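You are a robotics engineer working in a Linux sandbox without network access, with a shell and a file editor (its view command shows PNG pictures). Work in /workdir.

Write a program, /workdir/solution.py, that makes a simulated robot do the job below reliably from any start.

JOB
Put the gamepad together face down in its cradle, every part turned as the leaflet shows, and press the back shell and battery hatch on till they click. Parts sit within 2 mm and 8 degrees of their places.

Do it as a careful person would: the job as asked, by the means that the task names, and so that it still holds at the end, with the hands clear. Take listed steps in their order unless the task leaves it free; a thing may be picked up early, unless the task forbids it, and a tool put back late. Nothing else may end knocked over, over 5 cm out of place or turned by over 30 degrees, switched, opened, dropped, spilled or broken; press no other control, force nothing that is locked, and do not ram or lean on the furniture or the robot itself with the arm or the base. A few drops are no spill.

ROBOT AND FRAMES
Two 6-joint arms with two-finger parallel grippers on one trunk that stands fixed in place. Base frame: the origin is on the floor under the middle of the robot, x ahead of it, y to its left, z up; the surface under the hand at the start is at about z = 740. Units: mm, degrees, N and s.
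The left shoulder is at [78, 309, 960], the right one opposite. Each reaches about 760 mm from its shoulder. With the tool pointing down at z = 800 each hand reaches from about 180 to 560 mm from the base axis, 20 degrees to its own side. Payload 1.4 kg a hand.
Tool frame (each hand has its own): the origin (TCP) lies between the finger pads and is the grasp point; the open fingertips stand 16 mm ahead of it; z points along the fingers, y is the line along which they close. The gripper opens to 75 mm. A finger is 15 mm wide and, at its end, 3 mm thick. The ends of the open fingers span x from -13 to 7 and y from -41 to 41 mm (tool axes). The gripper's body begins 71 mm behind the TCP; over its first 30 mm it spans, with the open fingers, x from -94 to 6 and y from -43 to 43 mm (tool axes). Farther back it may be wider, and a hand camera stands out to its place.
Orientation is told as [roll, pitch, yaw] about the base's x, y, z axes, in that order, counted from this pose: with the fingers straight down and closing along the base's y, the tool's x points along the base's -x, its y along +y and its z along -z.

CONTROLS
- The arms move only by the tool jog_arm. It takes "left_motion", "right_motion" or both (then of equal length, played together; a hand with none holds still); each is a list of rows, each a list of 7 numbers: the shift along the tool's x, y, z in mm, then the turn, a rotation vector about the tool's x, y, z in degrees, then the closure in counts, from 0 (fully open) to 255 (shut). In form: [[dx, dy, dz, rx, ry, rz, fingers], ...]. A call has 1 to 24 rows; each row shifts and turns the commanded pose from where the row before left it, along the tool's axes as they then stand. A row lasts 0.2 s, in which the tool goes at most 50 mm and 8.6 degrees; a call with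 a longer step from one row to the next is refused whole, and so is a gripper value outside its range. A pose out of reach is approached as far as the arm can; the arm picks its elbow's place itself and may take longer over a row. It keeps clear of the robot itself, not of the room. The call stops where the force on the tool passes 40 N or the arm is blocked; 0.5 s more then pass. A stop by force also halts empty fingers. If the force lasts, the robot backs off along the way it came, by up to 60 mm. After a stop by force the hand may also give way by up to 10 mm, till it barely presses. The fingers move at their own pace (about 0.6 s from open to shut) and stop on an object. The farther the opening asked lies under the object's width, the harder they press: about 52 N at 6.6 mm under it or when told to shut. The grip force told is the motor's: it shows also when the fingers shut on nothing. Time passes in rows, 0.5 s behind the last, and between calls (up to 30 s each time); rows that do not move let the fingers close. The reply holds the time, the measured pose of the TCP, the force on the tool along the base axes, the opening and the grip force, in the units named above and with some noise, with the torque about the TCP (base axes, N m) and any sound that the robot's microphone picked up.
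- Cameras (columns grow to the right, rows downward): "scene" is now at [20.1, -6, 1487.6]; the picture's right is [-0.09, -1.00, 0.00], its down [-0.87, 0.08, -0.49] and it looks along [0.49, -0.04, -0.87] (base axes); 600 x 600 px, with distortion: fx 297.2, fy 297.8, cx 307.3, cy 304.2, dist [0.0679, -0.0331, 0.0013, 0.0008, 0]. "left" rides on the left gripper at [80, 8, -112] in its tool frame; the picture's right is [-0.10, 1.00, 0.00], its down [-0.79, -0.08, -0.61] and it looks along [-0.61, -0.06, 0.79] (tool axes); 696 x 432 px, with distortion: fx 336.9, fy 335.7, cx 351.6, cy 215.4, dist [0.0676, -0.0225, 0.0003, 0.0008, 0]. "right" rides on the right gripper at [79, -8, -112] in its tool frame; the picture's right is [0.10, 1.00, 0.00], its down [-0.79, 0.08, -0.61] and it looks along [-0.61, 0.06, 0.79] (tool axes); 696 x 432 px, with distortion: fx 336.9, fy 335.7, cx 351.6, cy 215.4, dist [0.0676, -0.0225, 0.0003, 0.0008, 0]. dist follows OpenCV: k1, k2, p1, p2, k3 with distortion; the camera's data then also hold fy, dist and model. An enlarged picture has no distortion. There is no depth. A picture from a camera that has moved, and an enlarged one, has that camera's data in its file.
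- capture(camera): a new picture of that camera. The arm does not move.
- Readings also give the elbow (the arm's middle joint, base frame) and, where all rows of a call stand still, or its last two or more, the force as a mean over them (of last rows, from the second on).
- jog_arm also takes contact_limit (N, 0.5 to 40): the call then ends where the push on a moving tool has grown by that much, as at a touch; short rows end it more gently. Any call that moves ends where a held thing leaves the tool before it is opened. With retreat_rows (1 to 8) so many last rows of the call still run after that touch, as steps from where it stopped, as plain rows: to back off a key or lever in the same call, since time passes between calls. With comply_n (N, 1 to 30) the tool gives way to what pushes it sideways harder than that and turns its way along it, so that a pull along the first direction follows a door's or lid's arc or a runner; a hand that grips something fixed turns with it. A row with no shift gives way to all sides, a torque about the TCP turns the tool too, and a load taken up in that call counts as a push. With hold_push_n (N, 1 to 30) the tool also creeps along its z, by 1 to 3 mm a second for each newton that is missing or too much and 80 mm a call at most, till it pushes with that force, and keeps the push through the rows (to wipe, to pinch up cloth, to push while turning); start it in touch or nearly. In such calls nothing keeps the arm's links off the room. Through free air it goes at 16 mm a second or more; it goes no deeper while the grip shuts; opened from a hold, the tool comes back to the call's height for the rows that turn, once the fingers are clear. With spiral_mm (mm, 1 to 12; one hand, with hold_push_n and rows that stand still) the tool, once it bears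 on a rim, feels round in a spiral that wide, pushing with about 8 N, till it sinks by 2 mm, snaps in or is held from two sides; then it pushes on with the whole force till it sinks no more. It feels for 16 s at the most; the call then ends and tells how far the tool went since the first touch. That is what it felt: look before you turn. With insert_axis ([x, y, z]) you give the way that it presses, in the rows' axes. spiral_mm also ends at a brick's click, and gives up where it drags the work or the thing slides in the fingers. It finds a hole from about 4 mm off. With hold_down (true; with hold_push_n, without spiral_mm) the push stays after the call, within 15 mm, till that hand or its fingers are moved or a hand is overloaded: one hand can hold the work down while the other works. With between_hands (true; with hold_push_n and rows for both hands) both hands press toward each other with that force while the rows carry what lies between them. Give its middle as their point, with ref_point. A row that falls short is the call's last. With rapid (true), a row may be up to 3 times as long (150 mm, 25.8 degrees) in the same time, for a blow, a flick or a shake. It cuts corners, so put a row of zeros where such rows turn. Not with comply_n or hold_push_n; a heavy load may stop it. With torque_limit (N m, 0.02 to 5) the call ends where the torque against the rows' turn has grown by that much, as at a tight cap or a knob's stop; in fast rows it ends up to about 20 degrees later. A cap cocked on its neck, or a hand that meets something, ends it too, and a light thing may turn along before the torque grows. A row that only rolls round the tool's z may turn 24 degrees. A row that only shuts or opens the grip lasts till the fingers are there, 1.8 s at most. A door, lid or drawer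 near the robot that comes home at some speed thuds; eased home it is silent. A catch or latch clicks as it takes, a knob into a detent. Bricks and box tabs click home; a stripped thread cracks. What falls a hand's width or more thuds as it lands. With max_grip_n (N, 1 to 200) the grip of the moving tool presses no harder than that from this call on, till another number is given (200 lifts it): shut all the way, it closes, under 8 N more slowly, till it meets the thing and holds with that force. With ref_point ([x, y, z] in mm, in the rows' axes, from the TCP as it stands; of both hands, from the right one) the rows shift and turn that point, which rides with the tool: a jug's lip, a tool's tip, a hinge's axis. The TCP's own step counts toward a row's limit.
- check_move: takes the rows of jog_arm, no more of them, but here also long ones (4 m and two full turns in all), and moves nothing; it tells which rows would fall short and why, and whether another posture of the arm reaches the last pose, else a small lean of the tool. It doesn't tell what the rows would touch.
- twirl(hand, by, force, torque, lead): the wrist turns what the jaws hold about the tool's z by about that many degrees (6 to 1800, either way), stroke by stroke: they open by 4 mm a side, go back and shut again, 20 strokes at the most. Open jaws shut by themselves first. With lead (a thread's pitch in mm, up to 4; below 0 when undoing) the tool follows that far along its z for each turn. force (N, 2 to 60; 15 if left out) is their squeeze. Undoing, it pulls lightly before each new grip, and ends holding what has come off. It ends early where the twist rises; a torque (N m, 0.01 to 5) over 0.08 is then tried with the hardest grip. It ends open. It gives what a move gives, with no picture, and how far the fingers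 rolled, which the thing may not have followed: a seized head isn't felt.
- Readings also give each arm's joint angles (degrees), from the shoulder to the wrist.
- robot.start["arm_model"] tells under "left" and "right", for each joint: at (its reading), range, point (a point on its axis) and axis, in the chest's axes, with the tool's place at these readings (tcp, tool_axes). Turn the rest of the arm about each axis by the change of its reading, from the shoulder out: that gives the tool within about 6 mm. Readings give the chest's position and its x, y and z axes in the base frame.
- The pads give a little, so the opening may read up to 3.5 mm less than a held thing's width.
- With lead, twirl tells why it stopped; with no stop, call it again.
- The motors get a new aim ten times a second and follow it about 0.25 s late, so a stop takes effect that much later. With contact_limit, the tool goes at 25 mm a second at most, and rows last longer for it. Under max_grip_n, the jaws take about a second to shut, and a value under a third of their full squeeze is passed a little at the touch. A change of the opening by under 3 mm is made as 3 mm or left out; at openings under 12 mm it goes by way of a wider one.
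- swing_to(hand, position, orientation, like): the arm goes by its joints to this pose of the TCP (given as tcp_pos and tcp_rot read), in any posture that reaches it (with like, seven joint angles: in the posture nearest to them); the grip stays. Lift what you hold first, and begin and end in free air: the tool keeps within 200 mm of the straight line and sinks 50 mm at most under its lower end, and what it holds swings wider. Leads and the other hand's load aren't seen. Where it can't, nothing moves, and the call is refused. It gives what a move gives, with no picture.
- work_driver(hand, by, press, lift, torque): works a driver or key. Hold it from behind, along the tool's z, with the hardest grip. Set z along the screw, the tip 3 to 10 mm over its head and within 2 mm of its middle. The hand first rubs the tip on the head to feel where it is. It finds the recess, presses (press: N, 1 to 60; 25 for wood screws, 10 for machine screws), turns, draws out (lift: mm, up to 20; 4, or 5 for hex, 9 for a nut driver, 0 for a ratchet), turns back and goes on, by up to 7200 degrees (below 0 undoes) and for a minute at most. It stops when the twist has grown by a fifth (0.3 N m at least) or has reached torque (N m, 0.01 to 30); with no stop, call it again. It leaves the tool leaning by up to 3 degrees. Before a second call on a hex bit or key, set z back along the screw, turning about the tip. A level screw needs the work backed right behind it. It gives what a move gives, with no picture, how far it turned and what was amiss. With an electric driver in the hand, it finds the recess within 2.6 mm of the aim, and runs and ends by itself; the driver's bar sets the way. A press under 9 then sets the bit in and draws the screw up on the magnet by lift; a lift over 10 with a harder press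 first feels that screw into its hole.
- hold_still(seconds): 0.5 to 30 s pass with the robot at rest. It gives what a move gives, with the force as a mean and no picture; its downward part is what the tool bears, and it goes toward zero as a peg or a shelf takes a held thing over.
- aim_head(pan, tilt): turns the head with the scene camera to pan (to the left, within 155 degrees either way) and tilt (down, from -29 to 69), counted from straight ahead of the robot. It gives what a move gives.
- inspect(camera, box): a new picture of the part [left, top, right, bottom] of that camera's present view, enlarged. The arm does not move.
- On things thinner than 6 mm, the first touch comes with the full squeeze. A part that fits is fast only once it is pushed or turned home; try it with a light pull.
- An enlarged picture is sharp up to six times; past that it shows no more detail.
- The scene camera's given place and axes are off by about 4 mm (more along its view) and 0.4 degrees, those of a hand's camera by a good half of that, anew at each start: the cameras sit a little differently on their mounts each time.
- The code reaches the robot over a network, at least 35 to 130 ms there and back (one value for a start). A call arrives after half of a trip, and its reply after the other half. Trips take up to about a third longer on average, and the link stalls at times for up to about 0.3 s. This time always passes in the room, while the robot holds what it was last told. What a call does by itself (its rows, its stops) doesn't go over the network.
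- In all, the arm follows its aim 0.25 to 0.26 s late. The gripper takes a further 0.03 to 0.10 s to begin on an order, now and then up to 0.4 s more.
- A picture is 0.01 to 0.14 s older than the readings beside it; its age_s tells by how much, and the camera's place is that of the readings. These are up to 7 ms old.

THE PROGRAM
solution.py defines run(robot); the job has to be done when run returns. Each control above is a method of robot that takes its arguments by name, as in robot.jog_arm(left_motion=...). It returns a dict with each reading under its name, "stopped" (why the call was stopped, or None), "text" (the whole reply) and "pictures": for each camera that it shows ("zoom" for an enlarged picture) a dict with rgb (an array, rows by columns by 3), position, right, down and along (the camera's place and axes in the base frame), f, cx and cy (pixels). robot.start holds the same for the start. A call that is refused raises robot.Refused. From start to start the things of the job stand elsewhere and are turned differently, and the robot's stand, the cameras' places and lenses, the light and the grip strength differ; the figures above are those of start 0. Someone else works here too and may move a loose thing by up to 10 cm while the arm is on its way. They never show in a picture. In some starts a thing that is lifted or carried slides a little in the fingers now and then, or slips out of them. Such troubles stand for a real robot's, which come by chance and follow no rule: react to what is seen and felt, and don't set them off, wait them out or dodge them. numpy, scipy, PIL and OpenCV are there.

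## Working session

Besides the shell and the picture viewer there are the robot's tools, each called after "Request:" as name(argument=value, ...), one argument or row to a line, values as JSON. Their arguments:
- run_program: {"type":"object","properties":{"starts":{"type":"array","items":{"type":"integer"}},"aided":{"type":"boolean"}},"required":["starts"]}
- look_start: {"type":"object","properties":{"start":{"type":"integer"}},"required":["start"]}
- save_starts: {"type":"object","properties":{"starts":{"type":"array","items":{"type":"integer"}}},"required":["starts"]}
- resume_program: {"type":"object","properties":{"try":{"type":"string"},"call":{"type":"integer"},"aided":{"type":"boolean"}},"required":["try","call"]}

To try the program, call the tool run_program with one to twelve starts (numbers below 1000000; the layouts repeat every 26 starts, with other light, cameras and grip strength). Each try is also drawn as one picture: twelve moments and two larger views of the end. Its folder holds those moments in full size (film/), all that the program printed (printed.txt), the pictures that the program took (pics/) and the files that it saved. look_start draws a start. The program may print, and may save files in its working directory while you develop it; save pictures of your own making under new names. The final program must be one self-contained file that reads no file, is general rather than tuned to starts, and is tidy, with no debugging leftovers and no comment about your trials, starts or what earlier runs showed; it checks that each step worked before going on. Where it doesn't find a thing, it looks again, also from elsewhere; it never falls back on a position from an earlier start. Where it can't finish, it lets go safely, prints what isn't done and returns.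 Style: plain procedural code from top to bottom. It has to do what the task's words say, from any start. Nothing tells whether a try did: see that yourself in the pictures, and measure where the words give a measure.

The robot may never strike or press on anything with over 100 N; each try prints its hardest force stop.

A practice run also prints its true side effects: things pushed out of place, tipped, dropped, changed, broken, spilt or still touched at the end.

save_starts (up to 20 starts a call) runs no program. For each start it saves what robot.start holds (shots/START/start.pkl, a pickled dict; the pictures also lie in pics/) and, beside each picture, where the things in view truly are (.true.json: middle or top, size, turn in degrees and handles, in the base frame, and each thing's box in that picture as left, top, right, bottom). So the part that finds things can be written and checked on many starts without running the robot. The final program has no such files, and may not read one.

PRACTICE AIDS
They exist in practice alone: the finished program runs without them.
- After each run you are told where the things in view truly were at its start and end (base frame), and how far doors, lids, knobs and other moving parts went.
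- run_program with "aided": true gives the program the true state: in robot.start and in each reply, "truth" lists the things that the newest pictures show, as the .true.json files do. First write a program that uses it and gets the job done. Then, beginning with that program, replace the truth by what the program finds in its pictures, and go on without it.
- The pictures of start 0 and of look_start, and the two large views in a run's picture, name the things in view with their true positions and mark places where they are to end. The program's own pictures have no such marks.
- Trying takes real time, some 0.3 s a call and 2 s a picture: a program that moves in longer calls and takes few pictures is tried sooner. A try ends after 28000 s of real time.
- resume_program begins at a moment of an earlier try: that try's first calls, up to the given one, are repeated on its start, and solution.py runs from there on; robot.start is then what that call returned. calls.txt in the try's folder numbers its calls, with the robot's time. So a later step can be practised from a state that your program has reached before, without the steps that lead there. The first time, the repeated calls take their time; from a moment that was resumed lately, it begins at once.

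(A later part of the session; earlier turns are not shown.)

```bash
cd /workdir; wc -l src/*; cat src/e_parts.py src/i_find.py
```

```text
   71 src/a_geometry.py
  300 src/b_arm.py
  119 src/c_shapes.py
   40 src/d1_hand.py
   41 src/d2_shell.py
  169 src/e_parts.py
  174 src/f_vision.py
  144 src/g_station.py
  100 src/h_map.py
  189 src/i_find.py
  127 src/j_plan.py
   48 src/k_move.py
  419 src/l_handle.py
 1941 total
# ---------------------------------------------------------------- the parts

# Each part's frame has the front shell's axes when the part is in its place.
COLOURS = dict(mat=(70, 110, 95), yellow=(200, 173, 38), green=(52, 110, 55), red=(156, 50, 45), purple=(90, 62, 123),
               white=(195, 197, 180), grey=(118, 123, 121), black=(52, 55, 53), pink=(180, 134, 144),
               blue=(130, 168, 190), slate=(52, 55, 57), board=(30, 73, 48), navy=(36, 46, 70), gold=(122, 102, 42),
               ochre=(160, 133, 32), label=(86, 88, 84))
BAY, BACK_TOP = -2, 12.4


def button(colour):
    return shape([solid(lathe(0, 0, [(3.47, -7.05), (5.2, -5), (5.2, 1)]), colour),
                  solid(lathe(0, 0, [(6.6, 0), (6.6, 6.45), (6.05, 7)]), colour)])


def menu_button():
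    return shape([solid(block((0, 0, -1.55), (4.9, 11.9, 9.1), 1.28), 'grey'),
                  solid(block((0, 0, 3.4), (8.95, 14.97, 6.8), 0.7), 'grey')])


def direction_pad(disc_drawn=True):
    arms = [solid(block((0, 0, -2), size, 1.29), 'black') for size in ((25.8, 8.65, 10), (8.65, 25.8, 10))]
    return shape(arms + [solid(lathe(0, 0, [(15.47, 0), (15.47, 6.4), (14.85, 7)]), 'black', disc_drawn)])


def shoulder_button():
    return shape([prism(rectangle(-2, 0, 8.04, 26, 0.87), -6.48, 6.48, 'black'),
                  solid(block((3.9, 0, 0), (3.8, 25.7, 12.7), 1.6), 'black')],
                 [ring(-3, 0, 2.04, 6.48), ring(-3, 0, 2.04, -6.48, -1)])


def contact_pad(outline, colour, holes, dots, radius):
    return shape([prism(outline, -2.5, 2.5, colour)], [ring(x, y, radius, 2.5) for x, y in dots] +
                 [ring(x, y, 2.11, 2.5 * up, up) for x, y in holes for up in (1, -1)])


def motor():
    weight, disc = block((-13.26, 0, 2.4), (5.44, 12, 6.65), 2.44), lathe(0, 0, [(5.65, 8), (5.65, 9.55)], 16)
    return shape([solid(block((0, 0, 0), (18.1, 18.04, 15.9), 2.7), 'black'), solid(weight, 'gold'),
                  solid(disc @ spin(1, 90).T), prism(rectangle(0, 0, 12.04, 12.04), 7, 8, 'label')])


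def circuit_board():
    board = prism(rectangle(0, 0, 50, 128, 3.3), -1.6, 0, 'board')
    board['edges'] = board['edges'][board['edges'][:, [2, 5]].min(1) == 0]
    tops = ((-21.95, 0, 6, 23.8, 3.7, 'white'), (20.85, 0, 7, 17.7, 3.2, None), (0, 0, 13.9, 13.9, 1.55, 'black'),
            (3, -35, 13.95, 18, 1.9, None))
    return shape([board] + [prism(rectangle(*top[:4]), -0.5, *top[4:]) for top in tops],
                 [ring(-20.5, y, 2.38, 0) for y in (30, -30)])


def wall(length, thickness, bottom, eaves, ridge):
    """The corners of a gabled wall that runs along y."""
    profile = [(side * x, z) for side in (1, -1) for x, z in ((thickness / 2, bottom), (thickness / 2, eaves), (0.1, ridge))]
    return np.array([(x, end * length / 2, z) for x, z in profile for end in (1, -1)])


def back_shell():
    rings = [level(inset(OUTLINE, step), z) for step, z in ((0.15, 0), (0.15, 9.2), (1, 11.2), (2.3, BACK_TOP))]
    x, y = OUTLINE.T
    solids = [solid(np.vstack([r[some] for r in rings]), 'slate', drawn=False)
              for some in (x > -33.5, (y > 37) & (x < 5), (y < -37) & (x < 5))]
    solids.append(solid(carry(at(BAY), wall(51.2, 2.7, BACK_TOP, 19, 19.6))))
    lines = [loft(rings)]
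    for side in (1, -1):
        solids += [solid(carry(at(BAY + side * 17.6), wall(53, 2.1, BACK_TOP, 19.4, 20.5))),
                   solid(carry(at(BAY, side * 26.6, 0, 90), wall(37.3, 2.1, BACK_TOP, 19.4, 20.5)))]
        lines += [line(level(cross(BAY + side * 8.9, -side * 18.35, 3.62, 0.97), BACK_TOP + 0.15)),
                  line(level(rectangle(BAY + side * 8.9, side * 18.35, 1.94, 7.24), BACK_TOP + 0.15))]
    return shape(solids, lines)


def cell():
    profiles = (([(6.3, -24.46), (7.08, -23.7), (7.08, 9.44)], 'navy'), ([(2.7, 23), (2.7, 25.25)], None),
                ([(7.08, 9.44), (7.08, 23.7), (6.3, 24.46)], 'ochre'))
    return shape([solid(lathe(0, 0, profile) @ spin(0, -90).T, colour) for profile, colour in profiles])


def hatch():
    body = np.vstack([level(rectangle(0, 0, 41.9 - bevel, 59.9 - bevel), z) for bevel, z in ((0, -8.4), (0, 7.95), (0.9, 8.4))])
    return shape([solid(body, 'slate')], [line(level(rectangle(0, y, 20, 1.36), 8.6)) for y in (-6, -2, 2, 6)])


def turns(axis, count):
    return spin(axis, np.arange(count) * 360 / count)


def grip(centre, axes, width, slack=2.5, cost=0):
    """Ways to pinch a part: where, along which axis, how wide it is there, how much higher the pinch
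    may lie, and how unwelcome it is."""
    return [np.r_[centre, axis, width, slack, cost] for axis in axes]


def kind(model, colour, grips, symmetries, rests, entry, drop, lever, force=12, proud=0, crown=None):
    """entry: height over its place at which the part meets its guides; drop: from how high it may be
    let go; lever: distance of the guides from its middle; rests: the axes on which it can stand."""
    grips = np.array(grips)
    closing = grips[:, 3:6]
    across = np.cross(closing, [0.36, 0.48, 0.8])
    across = np.where(abs(closing[:, 2:]) < 0.5, np.cross(closing, [0, 0, 1]), across)
    across /= norm(across)[:, None]
    R = np.stack([across, closing, np.cross(across, closing)], -1)[:, None] @ turns(1, 72)
    standing = dict(zip(('+z', '-z', '+y', '-y', '+x', '-x'), [*spin(0, [0, 180, 90, -90]), *spin(1, [-90, 90])]))
    lies = {}
    for lie in np.vstack([turns(2, 24) @ standing[up] for up in rests.split()]):
        lies.setdefault(min(tuple(same.round(2).ravel()) for same in lie @ symmetries), lie)
    spacing = max(2, model['radius'] / 9)
    skin = [(*surface(piece, spacing), piece['colour']) for piece in model['solids']]
    grasps = frame(R, grips[:, None, :3] - R @ PINCH).reshape(-1, 4, 4)
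    weights = np.array([10, 10, 10, 1])
    tree = cKDTree((grasps * weights).reshape(-1, 16))
    twins = np.array([tree.query((S @ grasps * weights).reshape(-1, 16))[1] for S in frame(symmetries)])
    width, slack, cost = np.repeat(grips[:, 6:], 72, axis=0).T
    return dict(model=model, colour=colour, grasps=grasps, twins=twins, width=width, slack=slack, cost=cost,
                symmetries=frame(symmetries), lies=np.array(list(lies.values())), entry=entry, drop=drop, lever=lever,
                force=force, proud=proud, crown=crown, skin=np.vstack([s[0] for s in skin]), normals=np.vstack([s[1] for s in skin]),
                tints=np.vstack([np.tile(COLOURS.get(s[2], (0, 0, 0)), (len(s[0]), 1)) for s in skin]))


def catalogue():
    x, y, z = ([axis, -axis] for axis in np.eye(3))
    round_, one, all_ways = turns(2, 24)[:, 0], turns(2, 1), '+z -z +y -y +x -x'
    corners, dots = list(itertools.product((15, -15), repeat=2)), [(13, 0), (-13, 0), (0, 13), (0, -13)]
    large = contact_pad(rectangle(0, 0, 40, 40, 7), 'pink', corners, dots, 3.2)
    small = contact_pad(rectangle(0, 0, 29, 42, 4), 'blue', [(8.5, 16), (8.5, -16)],
                        [(7.5, 0), (-7.5, 11), (-7.5, -11)], 2.8)
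    board_grips = sum((grip((0, k, 0.3), x, 50, 1, abs(k) / 20) for k in (0, 20, -20)), [])
    kinds = {
        'back shell': kind(back_shell(), 'slate', grip((BAY, 0, 17), x, 37.3, 1.5) + grip((BAY, 0, 17), y, 55.3, 1.5),
                           one, '+z', 3, 0, 70, 30, 2, (BAY - 8.9, 0, BACK_TOP)),
        'circuit board': kind(circuit_board(), 'board', board_grips + grip((-22, 0, 3), y, 23.8, 2, 1.5),
                              one, '+z', 6.5, 2, 35, 20),
        'hatch': kind(hatch(), 'slate', grip((0, 0, 3), x, 41.9, 3) + grip((0, 0, 3), y, 59.9, 3),
                      turns(2, 2), '+z', 8, 0, 30, 20, 2, (0, 0, 8.6)),
        'large pad': kind(large, 'pink', grip((0, 0, 0), x + y, 40, 2), turns(2, 4), '+z -z', 5, 1.5, 21, 8),
        'small pad': kind(small, 'blue', grip((0, 0, 0), x, 29, 2) + grip((0, 0, 0), y, 42, 2),
                          one, '+z -z', 5, 1.5, 18, 8),
        'cell': kind(cell(), 'navy', grip((0, 0, 0), turns(1, 24)[:, 0], 14.2, 1.5) + grip((0, 0.4, 0), y, 49.7, 3, 0.5),
                     turns(1, 24), '+z +y', 7.5, 4, 20),
        'direction pad': kind(direction_pad(), 'black', grip((0, 0, 3.5), round_, 31), turns(2, 4), '+z -z', 7.1, 3, 13),
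        'shoulder button': kind(shoulder_button(), 'black', grip((0, 0, 0), x, 11.8, 5) + grip((-1, 0, 0), y, 26, 5),
                                turns(0, 2), all_ways, 10, 4, 10),
        'motor': kind(motor(), 'black', grip((0, 0, 1), y, 18, 4) + grip((0, 0, 0), z, 16, 4) +
                      grip((-3.2, 0, 2), x, 25.7, 2, 3), one, '+z -z +y -y -x', 4, 1.5, 9),
        'menu button': kind(menu_button(), 'grey', grip((0, 0, 3.4), x, 9) + grip((0, 0, 3.4), y, 15) +
                            grip((0, 0, 0.35), z, 12.9, 1.5, 2), turns(2, 2), all_ways, 6.1, 2.5, 6)}
    for colour in ('yellow', 'green', 'red', 'purple', 'white'):
        kinds[colour + ' button'] = kind(button(colour), colour, grip((0, 0, 3.5), round_, 13.2) + grip((0, 0, 0), z, 14, 1, 3),
                                         turns(2, 24), '+z -z +y', 7, 3, 0)
    # The direction pad's cross shows under its disc only in a slanting view.
    pad = kinds['direction pad']
    pad['cost'] = pad['cost'] + 20 * np.maximum(abs(pad['grasps'][:, 2, :3] @ SIGHT) - 0.62, 0)
    return kinds


KINDS, CROSS = catalogue(), direction_pad(disc_drawn=False)

# The leaflet's steps: each part and its place.
STEPS = [('yellow button', at(13, 46)), ('green button', at(0, 59)), ('red button', at(0, 33)),
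         ('purple button', at(-13, 46)), ('menu button', at(-6, 11)), ('menu button', at(-6, -11)),
         ('white button', at(9, 0)), ('direction pad', at(0, -46)),
         ('shoulder button', at(30.5, 41, 6.5)), ('shoulder button', at(30.5, -41, 6.5)),
         ('large pad', at(0, 46, 9.5)), ('large pad', at(0, -46, 9.5)), ('small pad', at(1.5, 0, 9.5)),
         ('motor', at(-43, 63, 8)), ('motor', at(-43, -63, 8)), ('circuit board', at(-4, 0, 13.6)),
         ('back shell', at(0, 0, 9)),
         ('cell', at(BAY + 8.9, 0.4, 9 + BACK_TOP + 7.1, 180)), ('cell', at(BAY - 8.9, -0.4, 9 + BACK_TOP + 7.1)),
         ('hatch', at(BAY, 0, 9 + BACK_TOP + 8.4))]


# ---------------------------------------------------------------- finding parts

def balance(view):
    """Learn a camera's colour cast from the mat."""
    grid = np.mgrid[-105:170:5, -330:330:5].reshape(2, -1).T
    pixels = project(view, carry(STATION['cradle'], level(grid, MAT - PLATE)))
    colours = sample(smooth(view), pixels[((pixels > 0) & (pixels < view['size'])).all(1)])[:, 0]
    colours = colours[colours[:, 1] > 1.15 * colours[:, 0]]
    lit = colours[colours[:, 1] >= np.percentile(colours[:, 1], 40)]
    STATION['gain', view['camera']] = np.float32(COLOURS['mat'] / np.median(lit, axis=0))


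def likeness(camera, colours, wanted):
    """How well colours in a picture agree with a wanted one (0 to 1), allowing for shade and gloss."""
    wanted = np.log(np.float32(wanted) + 12)
    difference = np.log(colours * STATION['gain', camera] + 12) - wanted
    shade, vividness = difference.mean(-1, keepdims=True), norm(wanted - wanted.mean(-1, keepdims=True))
    hue = norm(difference - shade) / (0.09 + 0.25 * vividness)
    return np.exp(-0.5 * (hue ** 2 + (shade[..., 0] / 0.55) ** 2))


def colour_match(kind, T, view, others=()):
    """How well the picture has a part's colours where the part would show them."""
    sight = carry(inv(T), view['pose'][:3, 3]) - kind['skin']
    facing = (kind['normals'] * sight).sum(1) / norm(sight)
    weights = np.maximum(facing - 0.25, 0) * (0.3 + np.maximum(kind['normals'] @ T[2, :3], 0)) * kind['tints'].any(1)
    seen = np.nonzero(weights)[0]
    seen = seen[in_sight(kind['model'], T, view, kind['skin'][seen], others)]
    if len(seen) < 3:
        return 0
    colours = sample(smooth(view), project(view, carry(T, kind['skin'][seen])))[:, 0]
    tint = np.unique(kind['tints'][seen].sum(1), return_inverse=True)[1]
    weights = weights[seen] / np.sqrt(np.bincount(tint, weights[seen]))[tint]
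    return np.average(likeness(view['camera'], colours, kind['tints'][seen]), weights=weights)


def reduced(view, factor):
    if ('reduced', factor) not in view:
        rgb = cv2.resize(view['rgb'], None, fx=1 / factor, fy=1 / factor, interpolation=cv2.INTER_AREA)
        view['reduced', factor] = dict(camera=view['camera'], rgb=rgb, f=view['f'] / factor, size=np.array(rgb.shape[1::-1]),
                                       centre=(view['centre'] + 0.5) / factor - 0.5)
    view['reduced', factor].update(pose=view['pose'], blockers=view['blockers'])
    return view['reduced', factor]


def reduction(model, scale):
    """How far a picture can be reduced for a rough search."""
    return max(1, round(scale * (model['radius'] / 10) ** 0.6 / 2.4))


def pixels_per_mm(view, point):
    return view['f'] / ((point - view['pose'][:3, 3]) @ view['pose'][:3, 2])


def lying(kind, R, view, point, floor=None):
    """The pose, on the line of sight to a point, at which a part turned by R lies on the ground."""
    pixel, skin, floor = project(view, point), kind['skin'] @ R.T, STATION['floor'] if floor is None else floor
    point = on_level(view, pixel, MAT - skin[:, 2].min())[0]
    for _ in range(2):
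        point = on_level(view, pixel, (height_at(floor, skin + point) - skin[:, 2]).max())[0]
    return frame(R, point)


def ranked(pairs):
    return sorted(pairs, key=lambda pair: -pair[0])


def usualness(kind, T):
    """Most parts lie the right way up, and few of the others lean."""
    upright = (T[2, :3] @ kind['symmetries'][:, :3, 2].T).max()
    resting = (T[2, :3] @ kind['symmetries'][:, :3, :3] @ kind['lies'][:, 2].T).max()
    return 1 if upright > 0.985 else 0.9 if resting > 0.985 else 0.82


def judge(kind, T, view, prior, others=(), reaches=(4, 2.5), expected=None):
    """Fit a part in one picture and score the result by its edges and colours."""
    T, support, _ = fit(kind['model'], T, [view], prior, others, reaches, expected, gap=3)
    return support * (0.25 + 0.75 * np.sqrt(colour_match(kind, T, view, others))), T


def recognise(kind, view, poses, reach, doubt, others=()):
    """Try poses up to `reach` mm from where a part is thought to be, and lean the best ones. Gives a
    score and a pose."""
    model, scale = kind['model'], pixels_per_mm(view, poses[0][:3, 3])
    factor = reduction(model, scale)
    small, tilt_doubt = reduced(view, factor), min(scale / 2, 6)
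    prior = belief(doubt, doubt, doubt, tilt_doubt, tilt_doubt, 20)

    def judged(results, view, *reaches):
        results = [judge(kind, T, view, prior, others, *reaches) for _, T in results]
        return ranked((score * usualness(kind, T), T) for score, T in results)

    def best_of(poses, reach, count):
        rests = {}
        for start in poses:
            T, votes = slide(model, start, small, reach, others, 1 + (scale / factor > 1.7))
            sight = T[:3, 3] - view['pose'][:3, 3]
            T = at(*sight * (start[2, 3] - T[2, 3]) / min(sight[2], -0.3 * norm(sight))) @ T
            rests.setdefault((*T[2, :3].round(), T[2, 3] // 5), []).append((votes * usualness(kind, T), T))
        slid = [(votes * (0.3 + colour_match(kind, T, small, others)), T)
                for rest in rests.values() for votes, T in ranked(rest)[:4]]
        return judged(ranked(slid)[:count], small)

    results = best_of(poses, reach, 6)
    if results[0][0] > 0.2:
        leans = np.vstack([level(circle(0, 0, 14, 6), 0), level(circle(0, 0, 28, 6), 0), [(0, 0, 6), (0, 0, -6)]])
        results += best_of([shifted(T, np.r_[0, 0, 0, lean]) for _, T in results[:2] for lean in leans], 3, 3)
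    return judged(ranked(results)[:3], view, (2 * factor + 1, factor + 2, 2.5)[factor == 1:])[0]


def silhouettes(view, bodies):
    mask = np.zeros(view['rgb'].shape[:2], np.uint8)
    for model, T in bodies:
        for piece in model['solids']:
            corners = np.int32(project(view, carry(T, piece['points'])).clip(-3000, 3000))
            cv2.fillConvexPoly(mask, cv2.convexHull(corners), 1)
    return mask


def candidates(kind, views, known):
    """Places where the head camera sees a new patch of a part's colour and size, the likeliest first."""
    found, radius = [], min(kind['model']['radius'], 40)
    for view in views:
        small = reduced(view, 2)
        scale, new = small['f'] / 850, 1 - widened(silhouettes(small, known), 2)
        like = likeness('scene', smooth(small), COLOURS[kind['colour']]) * new
        inner, outer = (cv2.GaussianBlur(like, (0, 0), k * radius * scale) for k in (0.35, 1.1))
        edges = edge_map(small, 1) * new[..., None]
        edges = cv2.GaussianBlur(np.dstack([edges, norm(edges)]), (0, 0), 0.6 * radius * scale)
        response = (inner - 0.5 * outer) * np.minimum((edges[..., 2] - norm(edges[..., :2])) * radius / 1.5, 1)
        peaks = (response == widened(response, int(radius * scale))) & (response > 0.01)
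        pixels = np.argwhere(peaks)[:, ::-1]
        if len(pixels):
            around = np.vstack([(0, 0), circle(0, 0, (1.15 * kind['model']['radius'] + 3) * scale, 10)])
            colours = np.log(sample(cv2.GaussianBlur(smooth(small), (0, 0), 0.15 * radius * scale), pixels[:, None] + around) + 12)
            standing_out = np.sort(norm(colours[:, 1:] - colours[:, :1]), axis=1)[:, 2]
            found += zip(response[peaks] * np.clip(standing_out / 0.2, 0.2, 1), on_level(small, pixels, MAT + 10))
    places = []
    for _, point in ranked(found):
        x, y, _ = carry(inv(STATION['cradle']), point)
        if -205 < x < 262 and -440 < y < 345 and all(norm(point - other) > radius for other in places):
            places.append(point)
    return places


def overlap(heights, kind, T):
    return np.mean(height_at(heights, carry(T, kind['skin'])) > 0)


def missing(name, parts):
    """How many more parts of a kind are needed than there are in a list."""
    return sum(step == name for step, _ in STEPS[len(PLACED):]) - sum(part['name'] == name for part in parts)


def survey(robot, names, in_shell=False):
    """Look the work place over with the head camera for the loose parts of these kinds."""
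    for hand in SIDE:
        park(robot, hand)
    views = [snap(robot, 'scene', carry(STATION['cradle'], [x, y, 0])) for x in (-80, 140) for y in (240, 40, -160, -340)]
    LOOSE[:] = [part for part in LOOSE if part['name'] not in names]
    claimed, seen = STATION['fixed'] * (STATION['fixed'] > PLATE + (20 if in_shell else -0.5)), []
    for part in LOOSE:
        stamp(claimed, part['kind']['model']['solids'], part['pose'])
    known = [(part['kind']['model'], part['pose']) for part in LOOSE] + [(TRUNK, at())]
    known += [(gripper(75), tool_pose(hand)) for hand in SIDE] + [(CRADLE, STATION['cradle'])] * (not in_shell)
    known += [(part['kind']['model'], STATION['cradle'] @ part['pose']) for part in PLACED if part['name'] == names[0]] if in_shell else []
    for name in [name for name in KINDS if name in names]:
        kind, radius = KINDS[name], KINDS[name]['model']['radius']
        sure = 0.56 if radius < 30 else 0.43
        mistaken = [place for other, place in MISTAKEN if other == name]
        for point in candidates(kind, views, known)[:12 + len(mistaken)]:
            if missing(name, LOOSE + [part for part in seen if part['score'] > sure]) <= 0:
                break
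            view = min(views, key=lambda v: abs(project(v, point) - v['size'] / 2).max())
            if radius > 50 or abs(project(view, point) - 300).max() + 1.2 * radius * pixels_per_mm(view, point) > 300:
                view = snap(robot, 'scene', point, 1.6 * radius)
            poses = [lying(kind, R, view, point) for R in kind['lies']]
            score, T = recognise(kind, view, poses, min(radius * 0.7, 14) + radius ** 2 / 130, 2)
            T = lying(kind, T[:3, :3], view, T[:3, 3])
            score *= 0.6 ** sum(norm(T[:3, 3] - place) < radius for place in mistaken)
            note('candidate', name, view=view, items=[(kind['model'], T)], score=score, T=T, colour=colour_match(kind, T, view))
            if not any(part['score'] > score and norm(T[:3, 3] - part['pose'][:3, 3]) < radius / 2 for part in seen):
                seen = [part for part in seen if part['name'] != name or norm(T[:3, 3] - part['pose'][:3, 3]) > radius / 2]
                seen.append(dict(name=name, kind=kind, pose=T, score=score))
        known += [(kind['model'], part['pose']) for part in seen if part['name'] == name and part['score'] > sure]
    for part in sorted(seen, key=lambda p: -p['score']):
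        if missing(part['name'], LOOSE) > 0 and part['score'] * (1 - overlap(claimed, part['kind'], part['pose'])) > 0.2:
            LOOSE.append(part)
            stamp(claimed, part['kind']['model']['solids'], part['pose'])
```

```bash
cd /workdir; cat src/l_handle.py
```

```text
# ---------------------------------------------------------------- looking at parts with a hand's camera

def surroundings(part=None):
    """The models and poses of everything that may hide a part."""
    bodies = [(FIXTURES, STATION['cradle']), (SHELL, STATION['shell'])]
    bodies += [(other['kind']['model'], STATION['shell'] @ other['pose']) for other in PLACED]
    return bodies + [(other['kind']['model'], other['pose']) for other in LOOSE if other is not part]


def forget(part):
    LOOSE[:] = [other for other in LOOSE if other is not part]


def give_up_on(part):
    MISTAKEN.append((part['name'], part['pose'][:3, 3]))
    forget(part)


def lookout(part, turn):
    """A hand, and a pose for it that gives its camera a steep view of a part."""
    point, radius = part['pose'][:3, 3], part['kind']['model']['radius']
    heights, options = widened(obstacle_map(part), 15) + 8, []
    for hand, pitch, farther in itertools.product(SIDE, range(-5, 50, 5), (0, 25, 50)):
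        bearing = np.degrees(np.arctan2(point[1] - 300 * SIDE[hand], point[0] - 60))
        for share in (1, 0.5, 0):
            T = viewpoint(point, bearing + turn * share, pitch, 180 + 1.2 * radius + farther, 15 + radius / 14)
            q = joints_for(hand, T)
            if leeway(q) > 8:
                at_work = abs(PARKED[hand] - ARMS[hand]['q']).max() > 5
                cost = pitch + farther / 3 + abs(turn) * (1 - share) - 12 * at_work - SIDE[hand] * point[1] / 15
                options.append((-cost - 3 * max(clearance(hand, T, heights)[0], 0), (hand, T)))
    if not options:
        raise Failure(f'the {part["name"]} is out of reach')
    return ranked(options)[0][1]


def look_at(robot, part, turn):
    """Bring a hand's camera over a part. Gives that hand."""
    hand, T = lookout(part, turn)
    visit(robot, hand, T, part)
    if ARMS[hand]['opening'] < 70:
        set_fingers(robot, hand, 75)
    return hand


def grounded(part, T, view, score):
    """A part's size tells its distance and its tilt only roughly, so set it onto what bears it."""
    kind, point = part['kind'], T[:3, 3]
    ups = (kind['lies'][:, 2] @ kind['symmetries'][:, :3, :3]).reshape(-1, 3) @ T[:3, :3].T
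    tilt = np.degrees(np.cross(ups[ups[:, 2].argmax()], [0, 0, 1]))
    floors = STATION['lowest'], widened(obstacle_map(part, False), 1), STATION['floor']
    if norm(tilt) < 10:
        flats = [lying(kind, rotation(tilt) @ T[:3, :3], view, point, floor) for floor in floors]
        fits = [judge(kind, P, view, belief(2, 2, 0.1, 0.2, 0.2, 10), surroundings(part), (8, 4, 2.5))
                for P in {round(P[2, 3]): P for P in flats}.values()]
        flat_score, flat = max(fits, key=lambda f: f[0] * (1 - 0.01 * abs(f[1][2, 3] - point[2])))
        note('  flat', scores=np.array([f[0] for f in fits]), free=score, tilt=tilt, dz=np.array([f[1][2, 3] - point[2] for f in fits]), chosen=flat[2, 3])
        if flat_score > 0.88 * score:
            return flat
    low, high = (lying(kind, T[:3, :3], view, point, floor) for floor in floors[:2])
    return sorted([low, T, high], key=lambda P: P[2, 3])[1]


def examine(robot, hand, part, doubt, any_way_up=True):
    """Find a loose part, up to `doubt` mm from where it is thought to be. Tells how clearly it was seen."""
    kind, point = part['kind'], part['pose'][:3, 3]
    view = snap(robot, hand, point, kind['model']['radius'] + doubt + 2)
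    poses, floors = [part['pose']], (STATION['floor'], STATION['lowest'])
    for R in kind['lies'] if any_way_up else []:
        high, low = (lying(kind, R, view, point, floor) for floor in floors)
        poses += [high] + [low] * int(high[2, 3] - low[2, 3] > 4)
    score, T = recognise(kind, view, poses, doubt, 3, surroundings(part))
    if score > 0.3:
        T = grounded(part, T, view, score)
    note('examine', part['name'], view=view, items=[(kind['model'], T)], score=score, off=offset(T, part['pose']), T=T, up=T[2, :3])
    if score > 0.3:
        part['pose'] = T
    return score


def find(robot, name, seat):
    """A loose part of this kind, seen from close by. A doubtful one is taken only if no better one turns up."""
    doubtful = []
    for attempt in range(7):
        parts = [part for part in LOOSE if part['name'] == name]
        if parts:
            part = min(parts, key=lambda p: norm(p['pose'][:3, 3] - seat[:3, 3]) - 1000 * ('width' in p))
            for turn in (0, 45):
                score = examine(robot, look_at(robot, part, turn), part, 14)
                if score > (0.3 if 'width' in part else 0.45):
                    return part
                if score > 0.3:
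                    doubtful.append((score, dict(part)))
            give_up_on(part)
        if attempt > 2 and doubtful:
            LOOSE.append(ranked(doubtful)[0][1])
            return LOOSE[-1]
        survey(robot, [name] if attempt % 3 else {step for step, _ in STEPS[len(PLACED):]}, attempt % 3 == 2)
    raise Failure(f'no {name} was found')


def cross_turn(view, T, others):
    """By how much the direction pad's cross is turned from a pose that fits its disc."""
    prior = belief(0.1, 0.1, 0.1, 0.2, 0.2, 3, axes=T[:3, :3])
    fits = [fit(CROSS, T @ at(yaw=yaw), [view], prior, others, (6, 3), gap=3) for yaw in range(-42, 48, 6)]
    P, support, _ = max(fits, key=lambda f: f[1])
    note('  cross', view=view, items=[(CROSS, P)], supports=np.array([f[1] for f in fits]), turn=rotvec((inv(T) @ P)[:3, :3])[2])
    return at(yaw=rotvec((inv(T) @ P)[:3, :3])[2] if support > 0.3 else 0)


def locate_held(view, hand, others=()):
    """Measure how the held part sits in the fingers. What the picture cannot tell is taken from how it was
    gripped, unless it has clearly slid. Tells whether the part was seen."""
    part, T = ARMS[hand]['held'], tool_pose(hand)
    if ARMS[hand]['opening'] < part['width'] - 5:
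        raise Failure(f'the {part["name"]} slipped out of the fingers')
    kind, last = part['kind'], T @ part['in_hand']
    factor = reduction(kind['model'], pixels_per_mm(view, last[:3, 3]))
    small, pinch, reaches = reduced(view, factor), at(*carry(T, PINCH)), (2 * factor + 1, factor + 2, 2.5)
    firm, loose = (belief(*spreads, axes=T[:3, :3], pivot=pinch[:3, 3] - last[:3, 3])
                   for spreads in ((1.3, 0.5, 1.3, 0.8, 2, 0.8), (1.5, 0.6, 2, 1.5, 6, 1.5)))
    starts = [last, slide(kind['model'], last, small, 1.5, others)[0]]
    score, P = ranked(judge(kind, P, view, firm, others, reaches, T @ part['gripped']) for P in starts)[0]
    turned = [pinch @ frame(rotation(angle * T[:3, 1])) @ inv(pinch) @ last for angle in (0, -10, 10, -22, 22)]
    results = ranked(judge(kind, slide(kind['model'], Q, small, 8, others)[0], small, loose, others) for Q in turned)
    free_score, Q = ranked(judge(kind, Q, view, loose, others, reaches) for _, Q in results[:2])[0]
    note('held', view=view, items=[(kind['model'], P), (kind['model'], Q)], score=score, off=offset(inv(T) @ P, part['gripped']), free=free_score, slid=offset(inv(T) @ Q, part['gripped']))
    if free_score > 1.4 * score + 0.05 and score < 0.7 * part['clarity']:
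        score, P, part['gripped'] = free_score, Q, inv(T) @ Q
        note('SLID')
    if score > 0.2:
        turn = cross_turn(view, P, others) if part['name'] == 'direction pad' else at()
        part.update(in_hand=inv(T) @ P @ turn, gripped=part['gripped'] @ turn, clarity=score)
    return score > 0.2


def level_shell():
    """The front shell where it was last seen. It has some play in its cradle, but stays flat."""
    return shifted(STATION['cradle'], offset(STATION['shell'], STATION['cradle']) * [1, 1, 0, 0, 0, 1])


def locate_base(view, doubt, others):
    """Refine the pose of the front shell, on the back shell once that is on."""
    model, local, hiding = SHELL, at(), [(part['kind']['model'], STATION['shell'] @ part['pose']) for part in PLACED]
    for k, part in enumerate(PLACED):
        if part['name'] == 'back shell':
            model, local, hiding = part['kind']['model'], part['pose'], hiding[k + 1:]
    expected, prior, others = level_shell() @ local, belief(1.5, 1.5, 1.2, 0.5, 0.5, 0.3), hiding + others
    scale = pixels_per_mm(view, expected[:3, 3])
    starts = [expected, slide(model, expected, view, 2 + 2 * doubt, others, max(1, round(scale / 3)))[0]]
    fits = [fit(model, T, [view], prior, others, (max(0.8 * scale, 4), 4, 2.5), expected) for T in starts]
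    T, support, _ = max(fits, key=lambda f: f[1])
    note('base', view=view, items=[(model, T)], support=support, off=offset(T, expected), total=offset(T @ inv(local), STATION['cradle']))
    if support > 0.25:
        STATION['shell'] = T @ inv(local)


# ---------------------------------------------------------------- picking and placing

def held_pose(hand):
    return tool_pose(hand) @ ARMS[hand]['held']['in_hand']


def widest_gap(grasp, width, heights):
    """How far to open the fingers for a grasp: as wide as leaves them well clear of everything."""
    for spare, margin in ((12, 2), (9, 2), (6, 0)):
        if lift_needed(widened(heights, margin), grasp, TIP_POINTS, gap_for(width, spare))[0] < 0:
            return gap_for(width, spare)
    return gap_for(width, 4.5)


def pick(robot, part, seat):
    """Grip a part and lift it. Gives the hand, and whether the grasp suits the seat."""
    kind = part['kind']
    for look in range(4):
        hand, grasp, width, direct = plan(part, seat)
        change = offset(raised(grasp, HOVER), tool_pose(hand))
        if look and norm(change[:3]) < 10 and norm(change[3:]) < 17:
            break
        visit(robot, hand, raised(grasp, HOVER), part)
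        set_fingers(robot, hand, 75)
        if examine(robot, hand, part, 5, False) < 0.2:
            raise Failure(f'the {part["name"]} is not where it was')
    else:
        raise Failure(f'no grasp of the {part["name"]} was settled on')
    arm, weights = ARMS[hand], np.array([0.4, 0.4, 0.4, 0.05, 0.05, 0.05])
    TRIED.append((hand, grasp))
    set_fingers(robot, hand, widest_gap(grasp, width, obstacle_map(part)))
    glide(robot, hand, [raised(grasp, 20), raised(grasp, 14)], 6, learn=True)
    line_up(robot, hand, raised(grasp, 14), PINCH, weights / 2, 2)
    glide(robot, hand, [on_arc(hand, grasp, 2.5)], 4, learn=True)
    for _ in range(3):
        angle = line_up(robot, hand, grasp, PINCH, weights, 2)
        if angle < 0.15:
            break
        dip(robot, hand, angle)
    view = snap(robot, hand, part['pose'][:3, 3], kind['model']['radius'] + 5)
    note('before closing', view=view, items=[(kind['model'], part['pose'])], off=offset(tool_pose(hand), grasp), gap=arm['opening'])
    if (tool_pose(hand) - grasp)[2, 3] > 2.5:
        raise Failure(f'the fingers met something on their way to the {part["name"]}')
    nominal, actual = inv(grasp) @ part['pose'], inv(tool_pose(hand)) @ part['pose']
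    gripped = shifted(nominal, offset(actual, nominal) * [1, 0, 1, 0, 1, 0])
    set_fingers(robot, hand, 0, max_grip_n=kind['force'])
    note('closed', arm['opening'], width, force=arm['reply'][hand + '_grip_force'])
    part.update(in_hand=gripped, gripped=gripped, width=width, clarity=1)
    if not width - 4.5 < arm['opening'] < width + 2.5:
        part['misses'] = part.get('misses', 0) + (arm['opening'] < 3)
        let_go(robot, hand, part)
        if part['misses'] > 1:
            give_up_on(part)
        raise Failure(f'the fingers did not close on the {part["name"]}')
    forget(part)
    arm['held'] = part
    rise(robot, hand, HOVER)
    return hand, check_held(robot, hand) and direct


def check_held(robot, hand):
    radius = ARMS[hand]['held']['kind']['model']['radius']
    return locate_held(snap(robot, hand, held_pose(hand)[:3, 3], radius + 8), hand)


def let_go(robot, hand, part):
    """Open the fingers just enough, and take them straight up."""
    arm = ARMS[hand]
    if arm['held']:
        part['pose'], arm['held'] = held_pose(hand), None
        LOOSE.append(part)
    set_fingers(robot, hand, gap_for(max(part['width'], arm['opening']), 3.5), rows=2)
    rise(robot, hand, HOVER)
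    set_fingers(robot, hand, 75)


def sink(robot, hand, level_of, lift):
    """Lower the held part straight down till it is `lift` over a pose, or will go no further."""
    for _ in range(3):
        way = held_pose(hand)[2, 3] - level_of[2, 3] - lift
        note('  sink', way)
        if way < 0.7:
            return
        glide(robot, hand, [raised(tool_pose(hand), -min(way, 12))], 2.5)


def put_down(robot, hand, seat):
    """Lay the held part on the mat so that it can be gripped better."""
    part, tilts = ARMS[hand]['held'], np.array([-10, -5, 0, 5, 10])
    poses, rests, _ = stopovers(part, seat)
    poses = poses[:, None, None] @ part['kind']['symmetries'][:, None] @ frame(rotation(np.outer(tilts, part['in_hand'][1, :3])))
    costs, lifts = held_effort(hand, poses, 12)
    costs += rests.clip(0, 100)[:, None, None] + 0.3 * abs(tilts) + 0.2 * lifts
    k = np.unravel_index(costs.argmin(), costs.shape)
    if np.isinf(costs[k]):
        raise Failure(f'there is no place to put the {part["name"]} down')
    pose, lift = poses[k], max(lifts[k], MAT + 0.3 - carry(poses[k], part['kind']['skin'])[:, 2].min())
    note('put down', cost=costs[k], pose=pose, lift=lift, tilt=tilts[k[2]])
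    visit(robot, hand, raised(pose, lift + 12) @ inv(part['in_hand']))
    check_held(robot, hand)
    sink(robot, hand, pose, lift)
    let_go(robot, hand, part)


def observe(robot, hand, seat, doubt):
    """Measure the held part and the shell in one picture. Tells whether both were seen."""
    model, T = ARMS[hand]['held']['kind']['model'], held_pose(hand)
    view = snap(robot, hand, [T[:3, 3], (STATION['shell'] @ seat)[:3, 3]], max(model['radius'] + 6, 22))
    locate_base(view, doubt, [(model, T)])
    seen = locate_held(view, hand, surroundings()[1:])
    note('observed', offset(held_pose(hand), STATION['shell'] @ seat))
    return seen


def insert(robot, hand, seat):
    """Lower the held part into its place, given in the shell's frame, and let it go. Tells whether it went in."""
    part = ARMS[hand]['held']
    kind, entry = part['kind'], part['kind']['entry']
    seats = seat @ kind['symmetries']
    tools = STATION['shell'] @ seats @ inv(part['in_hand'])
    costs, lifts = held_effort(hand, STATION['shell'] @ seats, kind['drop'] + 2)
    k = (costs + poor_view(tools)).argmin()
    note('insert', part['name'], cost=costs[k], lift=lifts[k], q=joints_for(hand, tools[k]), slant=slant(tools[k]))
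    if np.isinf(costs[k]):
        return False
    TRIED.append((hand, tools[k]))
    seat, lift, lever = seats[k], lifts[k], np.radians(kind['lever'])
    ahead = tools[k, :2, :3] @ SIGHT / norm(tools[k, :2, :3] @ SIGHT)
    weights = np.array([1, 1, 1, 0.1 + lever / 3, 0.1 + lever / 3, 0.02 + lever])
    tip = inv(seat)[:3, :3] @ [0, 0, kind['skin'][:, 2].min()]

    def goal(height):
        return at(*aside, height) @ STATION['shell'] @ seat @ inv(part['in_hand'])

    aside = 0, 0
    visit(robot, hand, goal(entry + 12))
    if not observe(robot, hand, seat, 2):
        return False
    for aside in np.array([(0, 0), (0, 0), (1.2, 0), (-1.2, 0), (0, 1), (0, -1)]) @ [ahead, ahead[::-1] * [-1, 1]]:
        glide(robot, hand, [goal(entry + 8), on_arc(hand, goal(entry), 4.5)], 4, learn=True)
        for _ in range(2):
            observe(robot, hand, seat, 0.7)
            angle = line_up(robot, hand, goal(entry), carry(part['in_hand'], tip), weights)
        dip(robot, hand, angle + 0.2)
        note('dipped', offset(held_pose(hand), STATION['shell'] @ seat))
        sink(robot, hand, STATION['shell'] @ seat, lift)
        observe(robot, hand, seat, 0.7)
        if (held_pose(hand) - STATION['shell'] @ seat)[2, 3] < max(lift + 1.5, entry - 3, kind['proud'] + 1):
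            let_go(robot, hand, part)
            return True
        note('BLOCKED')
        rise(robot, hand, 10)
    return False


def check_seat(robot, hand, part, seat):
    """Whether a part that was let go lies in its place."""
    kind = part['kind']
    view = snap(robot, hand, (STATION['shell'] @ seat)[:3, 3], max(kind['model']['radius'] + 8, 22))
    locate_base(view, 1, [(kind['model'], STATION['shell'] @ seat)])
    place = min(STATION['shell'] @ seat @ kind['symmetries'], key=lambda P: norm(offset(P, part['pose'])[3:]))
    others, prior = surroundings(part), belief(1, 1, 0.1, 0.5, 0.5, 3)
    score, T = recognise(kind, view, [place, raised(place, 4)], 6, 1, others)
    levelled = frame(place[:3, :3], on_level(view, project(view, T[:3, 3]), place[2, 3])[0])
    fits = [judge(kind, P, view, prior, others, reaches, place) for P in (place, levelled) for reaches in ((10, 5, 2.5), (4, 2.5))]
    home_score, P = ranked(fits)[0]
    note('SEAT', part['name'], view=view, items=[(kind['model'], P)], score=home_score, off=offset(P, place), free=score, free_off=offset(T, place))
    part['pose'] = T
    return home_score > max(0.72 * score, 0.2) and norm(offset(P, place)[:3]) < 1.3


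def is_seated(robot, hand, part, seat):
    """Check a part from where the hand is. A doubt is settled from two other sides, which have to agree."""
    def from_side(turn):
        return check_seat(robot, look_at(robot, dict(part, pose=STATION['shell'] @ seat), turn), part, seat)

    return check_seat(robot, hand, part, seat) or all(from_side(turn) for turn in (-40, 40))


def press(robot, point):
    """Press straight down on a point with shut fingertips till something snaps in. Tells whether it did."""
    leaning = np.array([tool(point, yaw, pitch) for yaw in range(-180, 180, 15) for pitch in range(-30, 35, 5)])
    tools, maps = leaning @ at(-1.5, 0, -16), clearance_maps(obstacle_map())
    efforts = {hand: effort(hand, tools, 0, 3, 0, maps) for hand in SIDE}
    hand = min(SIDE, key=lambda hand: efforts[hand][0].min())
    arm, k = ARMS[hand], efforts[hand][0].argmin()
    if np.isinf(efforts[hand][0][k]):
        return False
    T = raised(tools[k], efforts[hand][1][k])
    note('press', hand, cost=efforts[hand][0][k], lift=efforts[hand][1][k], q=joints_for(hand, T), lean=np.degrees(np.arcsin(T[2, :2])))
    visit(robot, hand, raised(T, 25))
    set_fingers(robot, hand, 0, max_grip_n=15)
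    glide(robot, hand, [raised(T, 10)], 5)
    line_up(robot, hand, raised(T, 10), PINCH, np.array([0.4, 0.4, 0.4, 0.05, 0.05, 0.05]), 2)
    glide(robot, hand, [raised(T, -1)], 3)
    checkpoint('touch')
    for force in (20, 25, 30):
        if not snapped():
            down = -read_pose(arm['reply'], hand)[2, :3]
            command(robot, hand, [inverse(hand, arm['aim'])] * 20, hold_push_n=force, insert_axis=down.tolist())
            note('pushed', force, tool=tool_pose(hand))
            arm['astray'] = True
    if not steer(robot, hand, way_up(hand, HOVER)[-1]):
        rise(robot, hand, 110)
    note('risen', tool=tool_pose(hand))
    set_fingers(robot, hand, 75)
    return snapped()


def snapped():
    """Whether the last that was heard of a catch in this step was its snapping in."""
    return next(('snap' in sound for sound in SOUNDS[::-1] if 'snap' in sound or 'pop' in sound), False)


def recover(robot):
    """After a mishap: raise the hands, and note where a part that has slipped out should lie."""
    for hand, arm in ARMS.items():
        part = arm['held']
        if arm['astray']:
            steer(robot, hand, arm['motors'])
        if part:
            set_fingers(robot, hand, 0, rows=4)
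        if part and arm['opening'] < part['width'] - 5:
            part['pose'], arm['held'] = held_pose(hand), None
            part['pose'][2, 3] += lift_needed(obstacle_map(), part['pose'], part['kind']['skin'])[0]
            LOOSE.append(part)
        if tool_pose(hand)[2, 3] < PLATE + 70:
            rise(robot, hand, HOVER)
        if not arm['held']:
            set_fingers(robot, hand, 75)


def fit_part(robot, name, seat):
    """Find a part and put it into its place; where that goes wrong, begin again."""
    crown = KINDS[name]['crown']
    del TRIED[:], SOUNDS[:]
    for _ in range(14):
        STATION['shell'] = level_shell()
        try:
            for hand in SIDE:
                if ARMS[hand]['held']:
                    put_down(robot, hand, STATION['shell'] @ seat)
            part = find(robot, name, STATION['shell'] @ seat)
            hand, direct = pick(robot, part, STATION['shell'] @ seat)
            done = direct and insert(robot, hand, seat)
            if done and crown:
                checkpoint('lying' + name[:4])
                done = press(robot, carry(STATION['shell'] @ seat, crown))
            elif done:
                done = is_seated(robot, hand, part, seat)
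                note('SEATED' if done else 'NOT SEATED')
        except Failure as trouble:
            note('TROUBLE', trouble)
            recover(robot)
            done = crown and snapped() and not any(arm['held'] for arm in ARMS.values())
        if done:
            forget(part)
            PLACED.append(dict(part, pose=seat))
            return
    raise Failure(f'the {name} could not be fitted')
```

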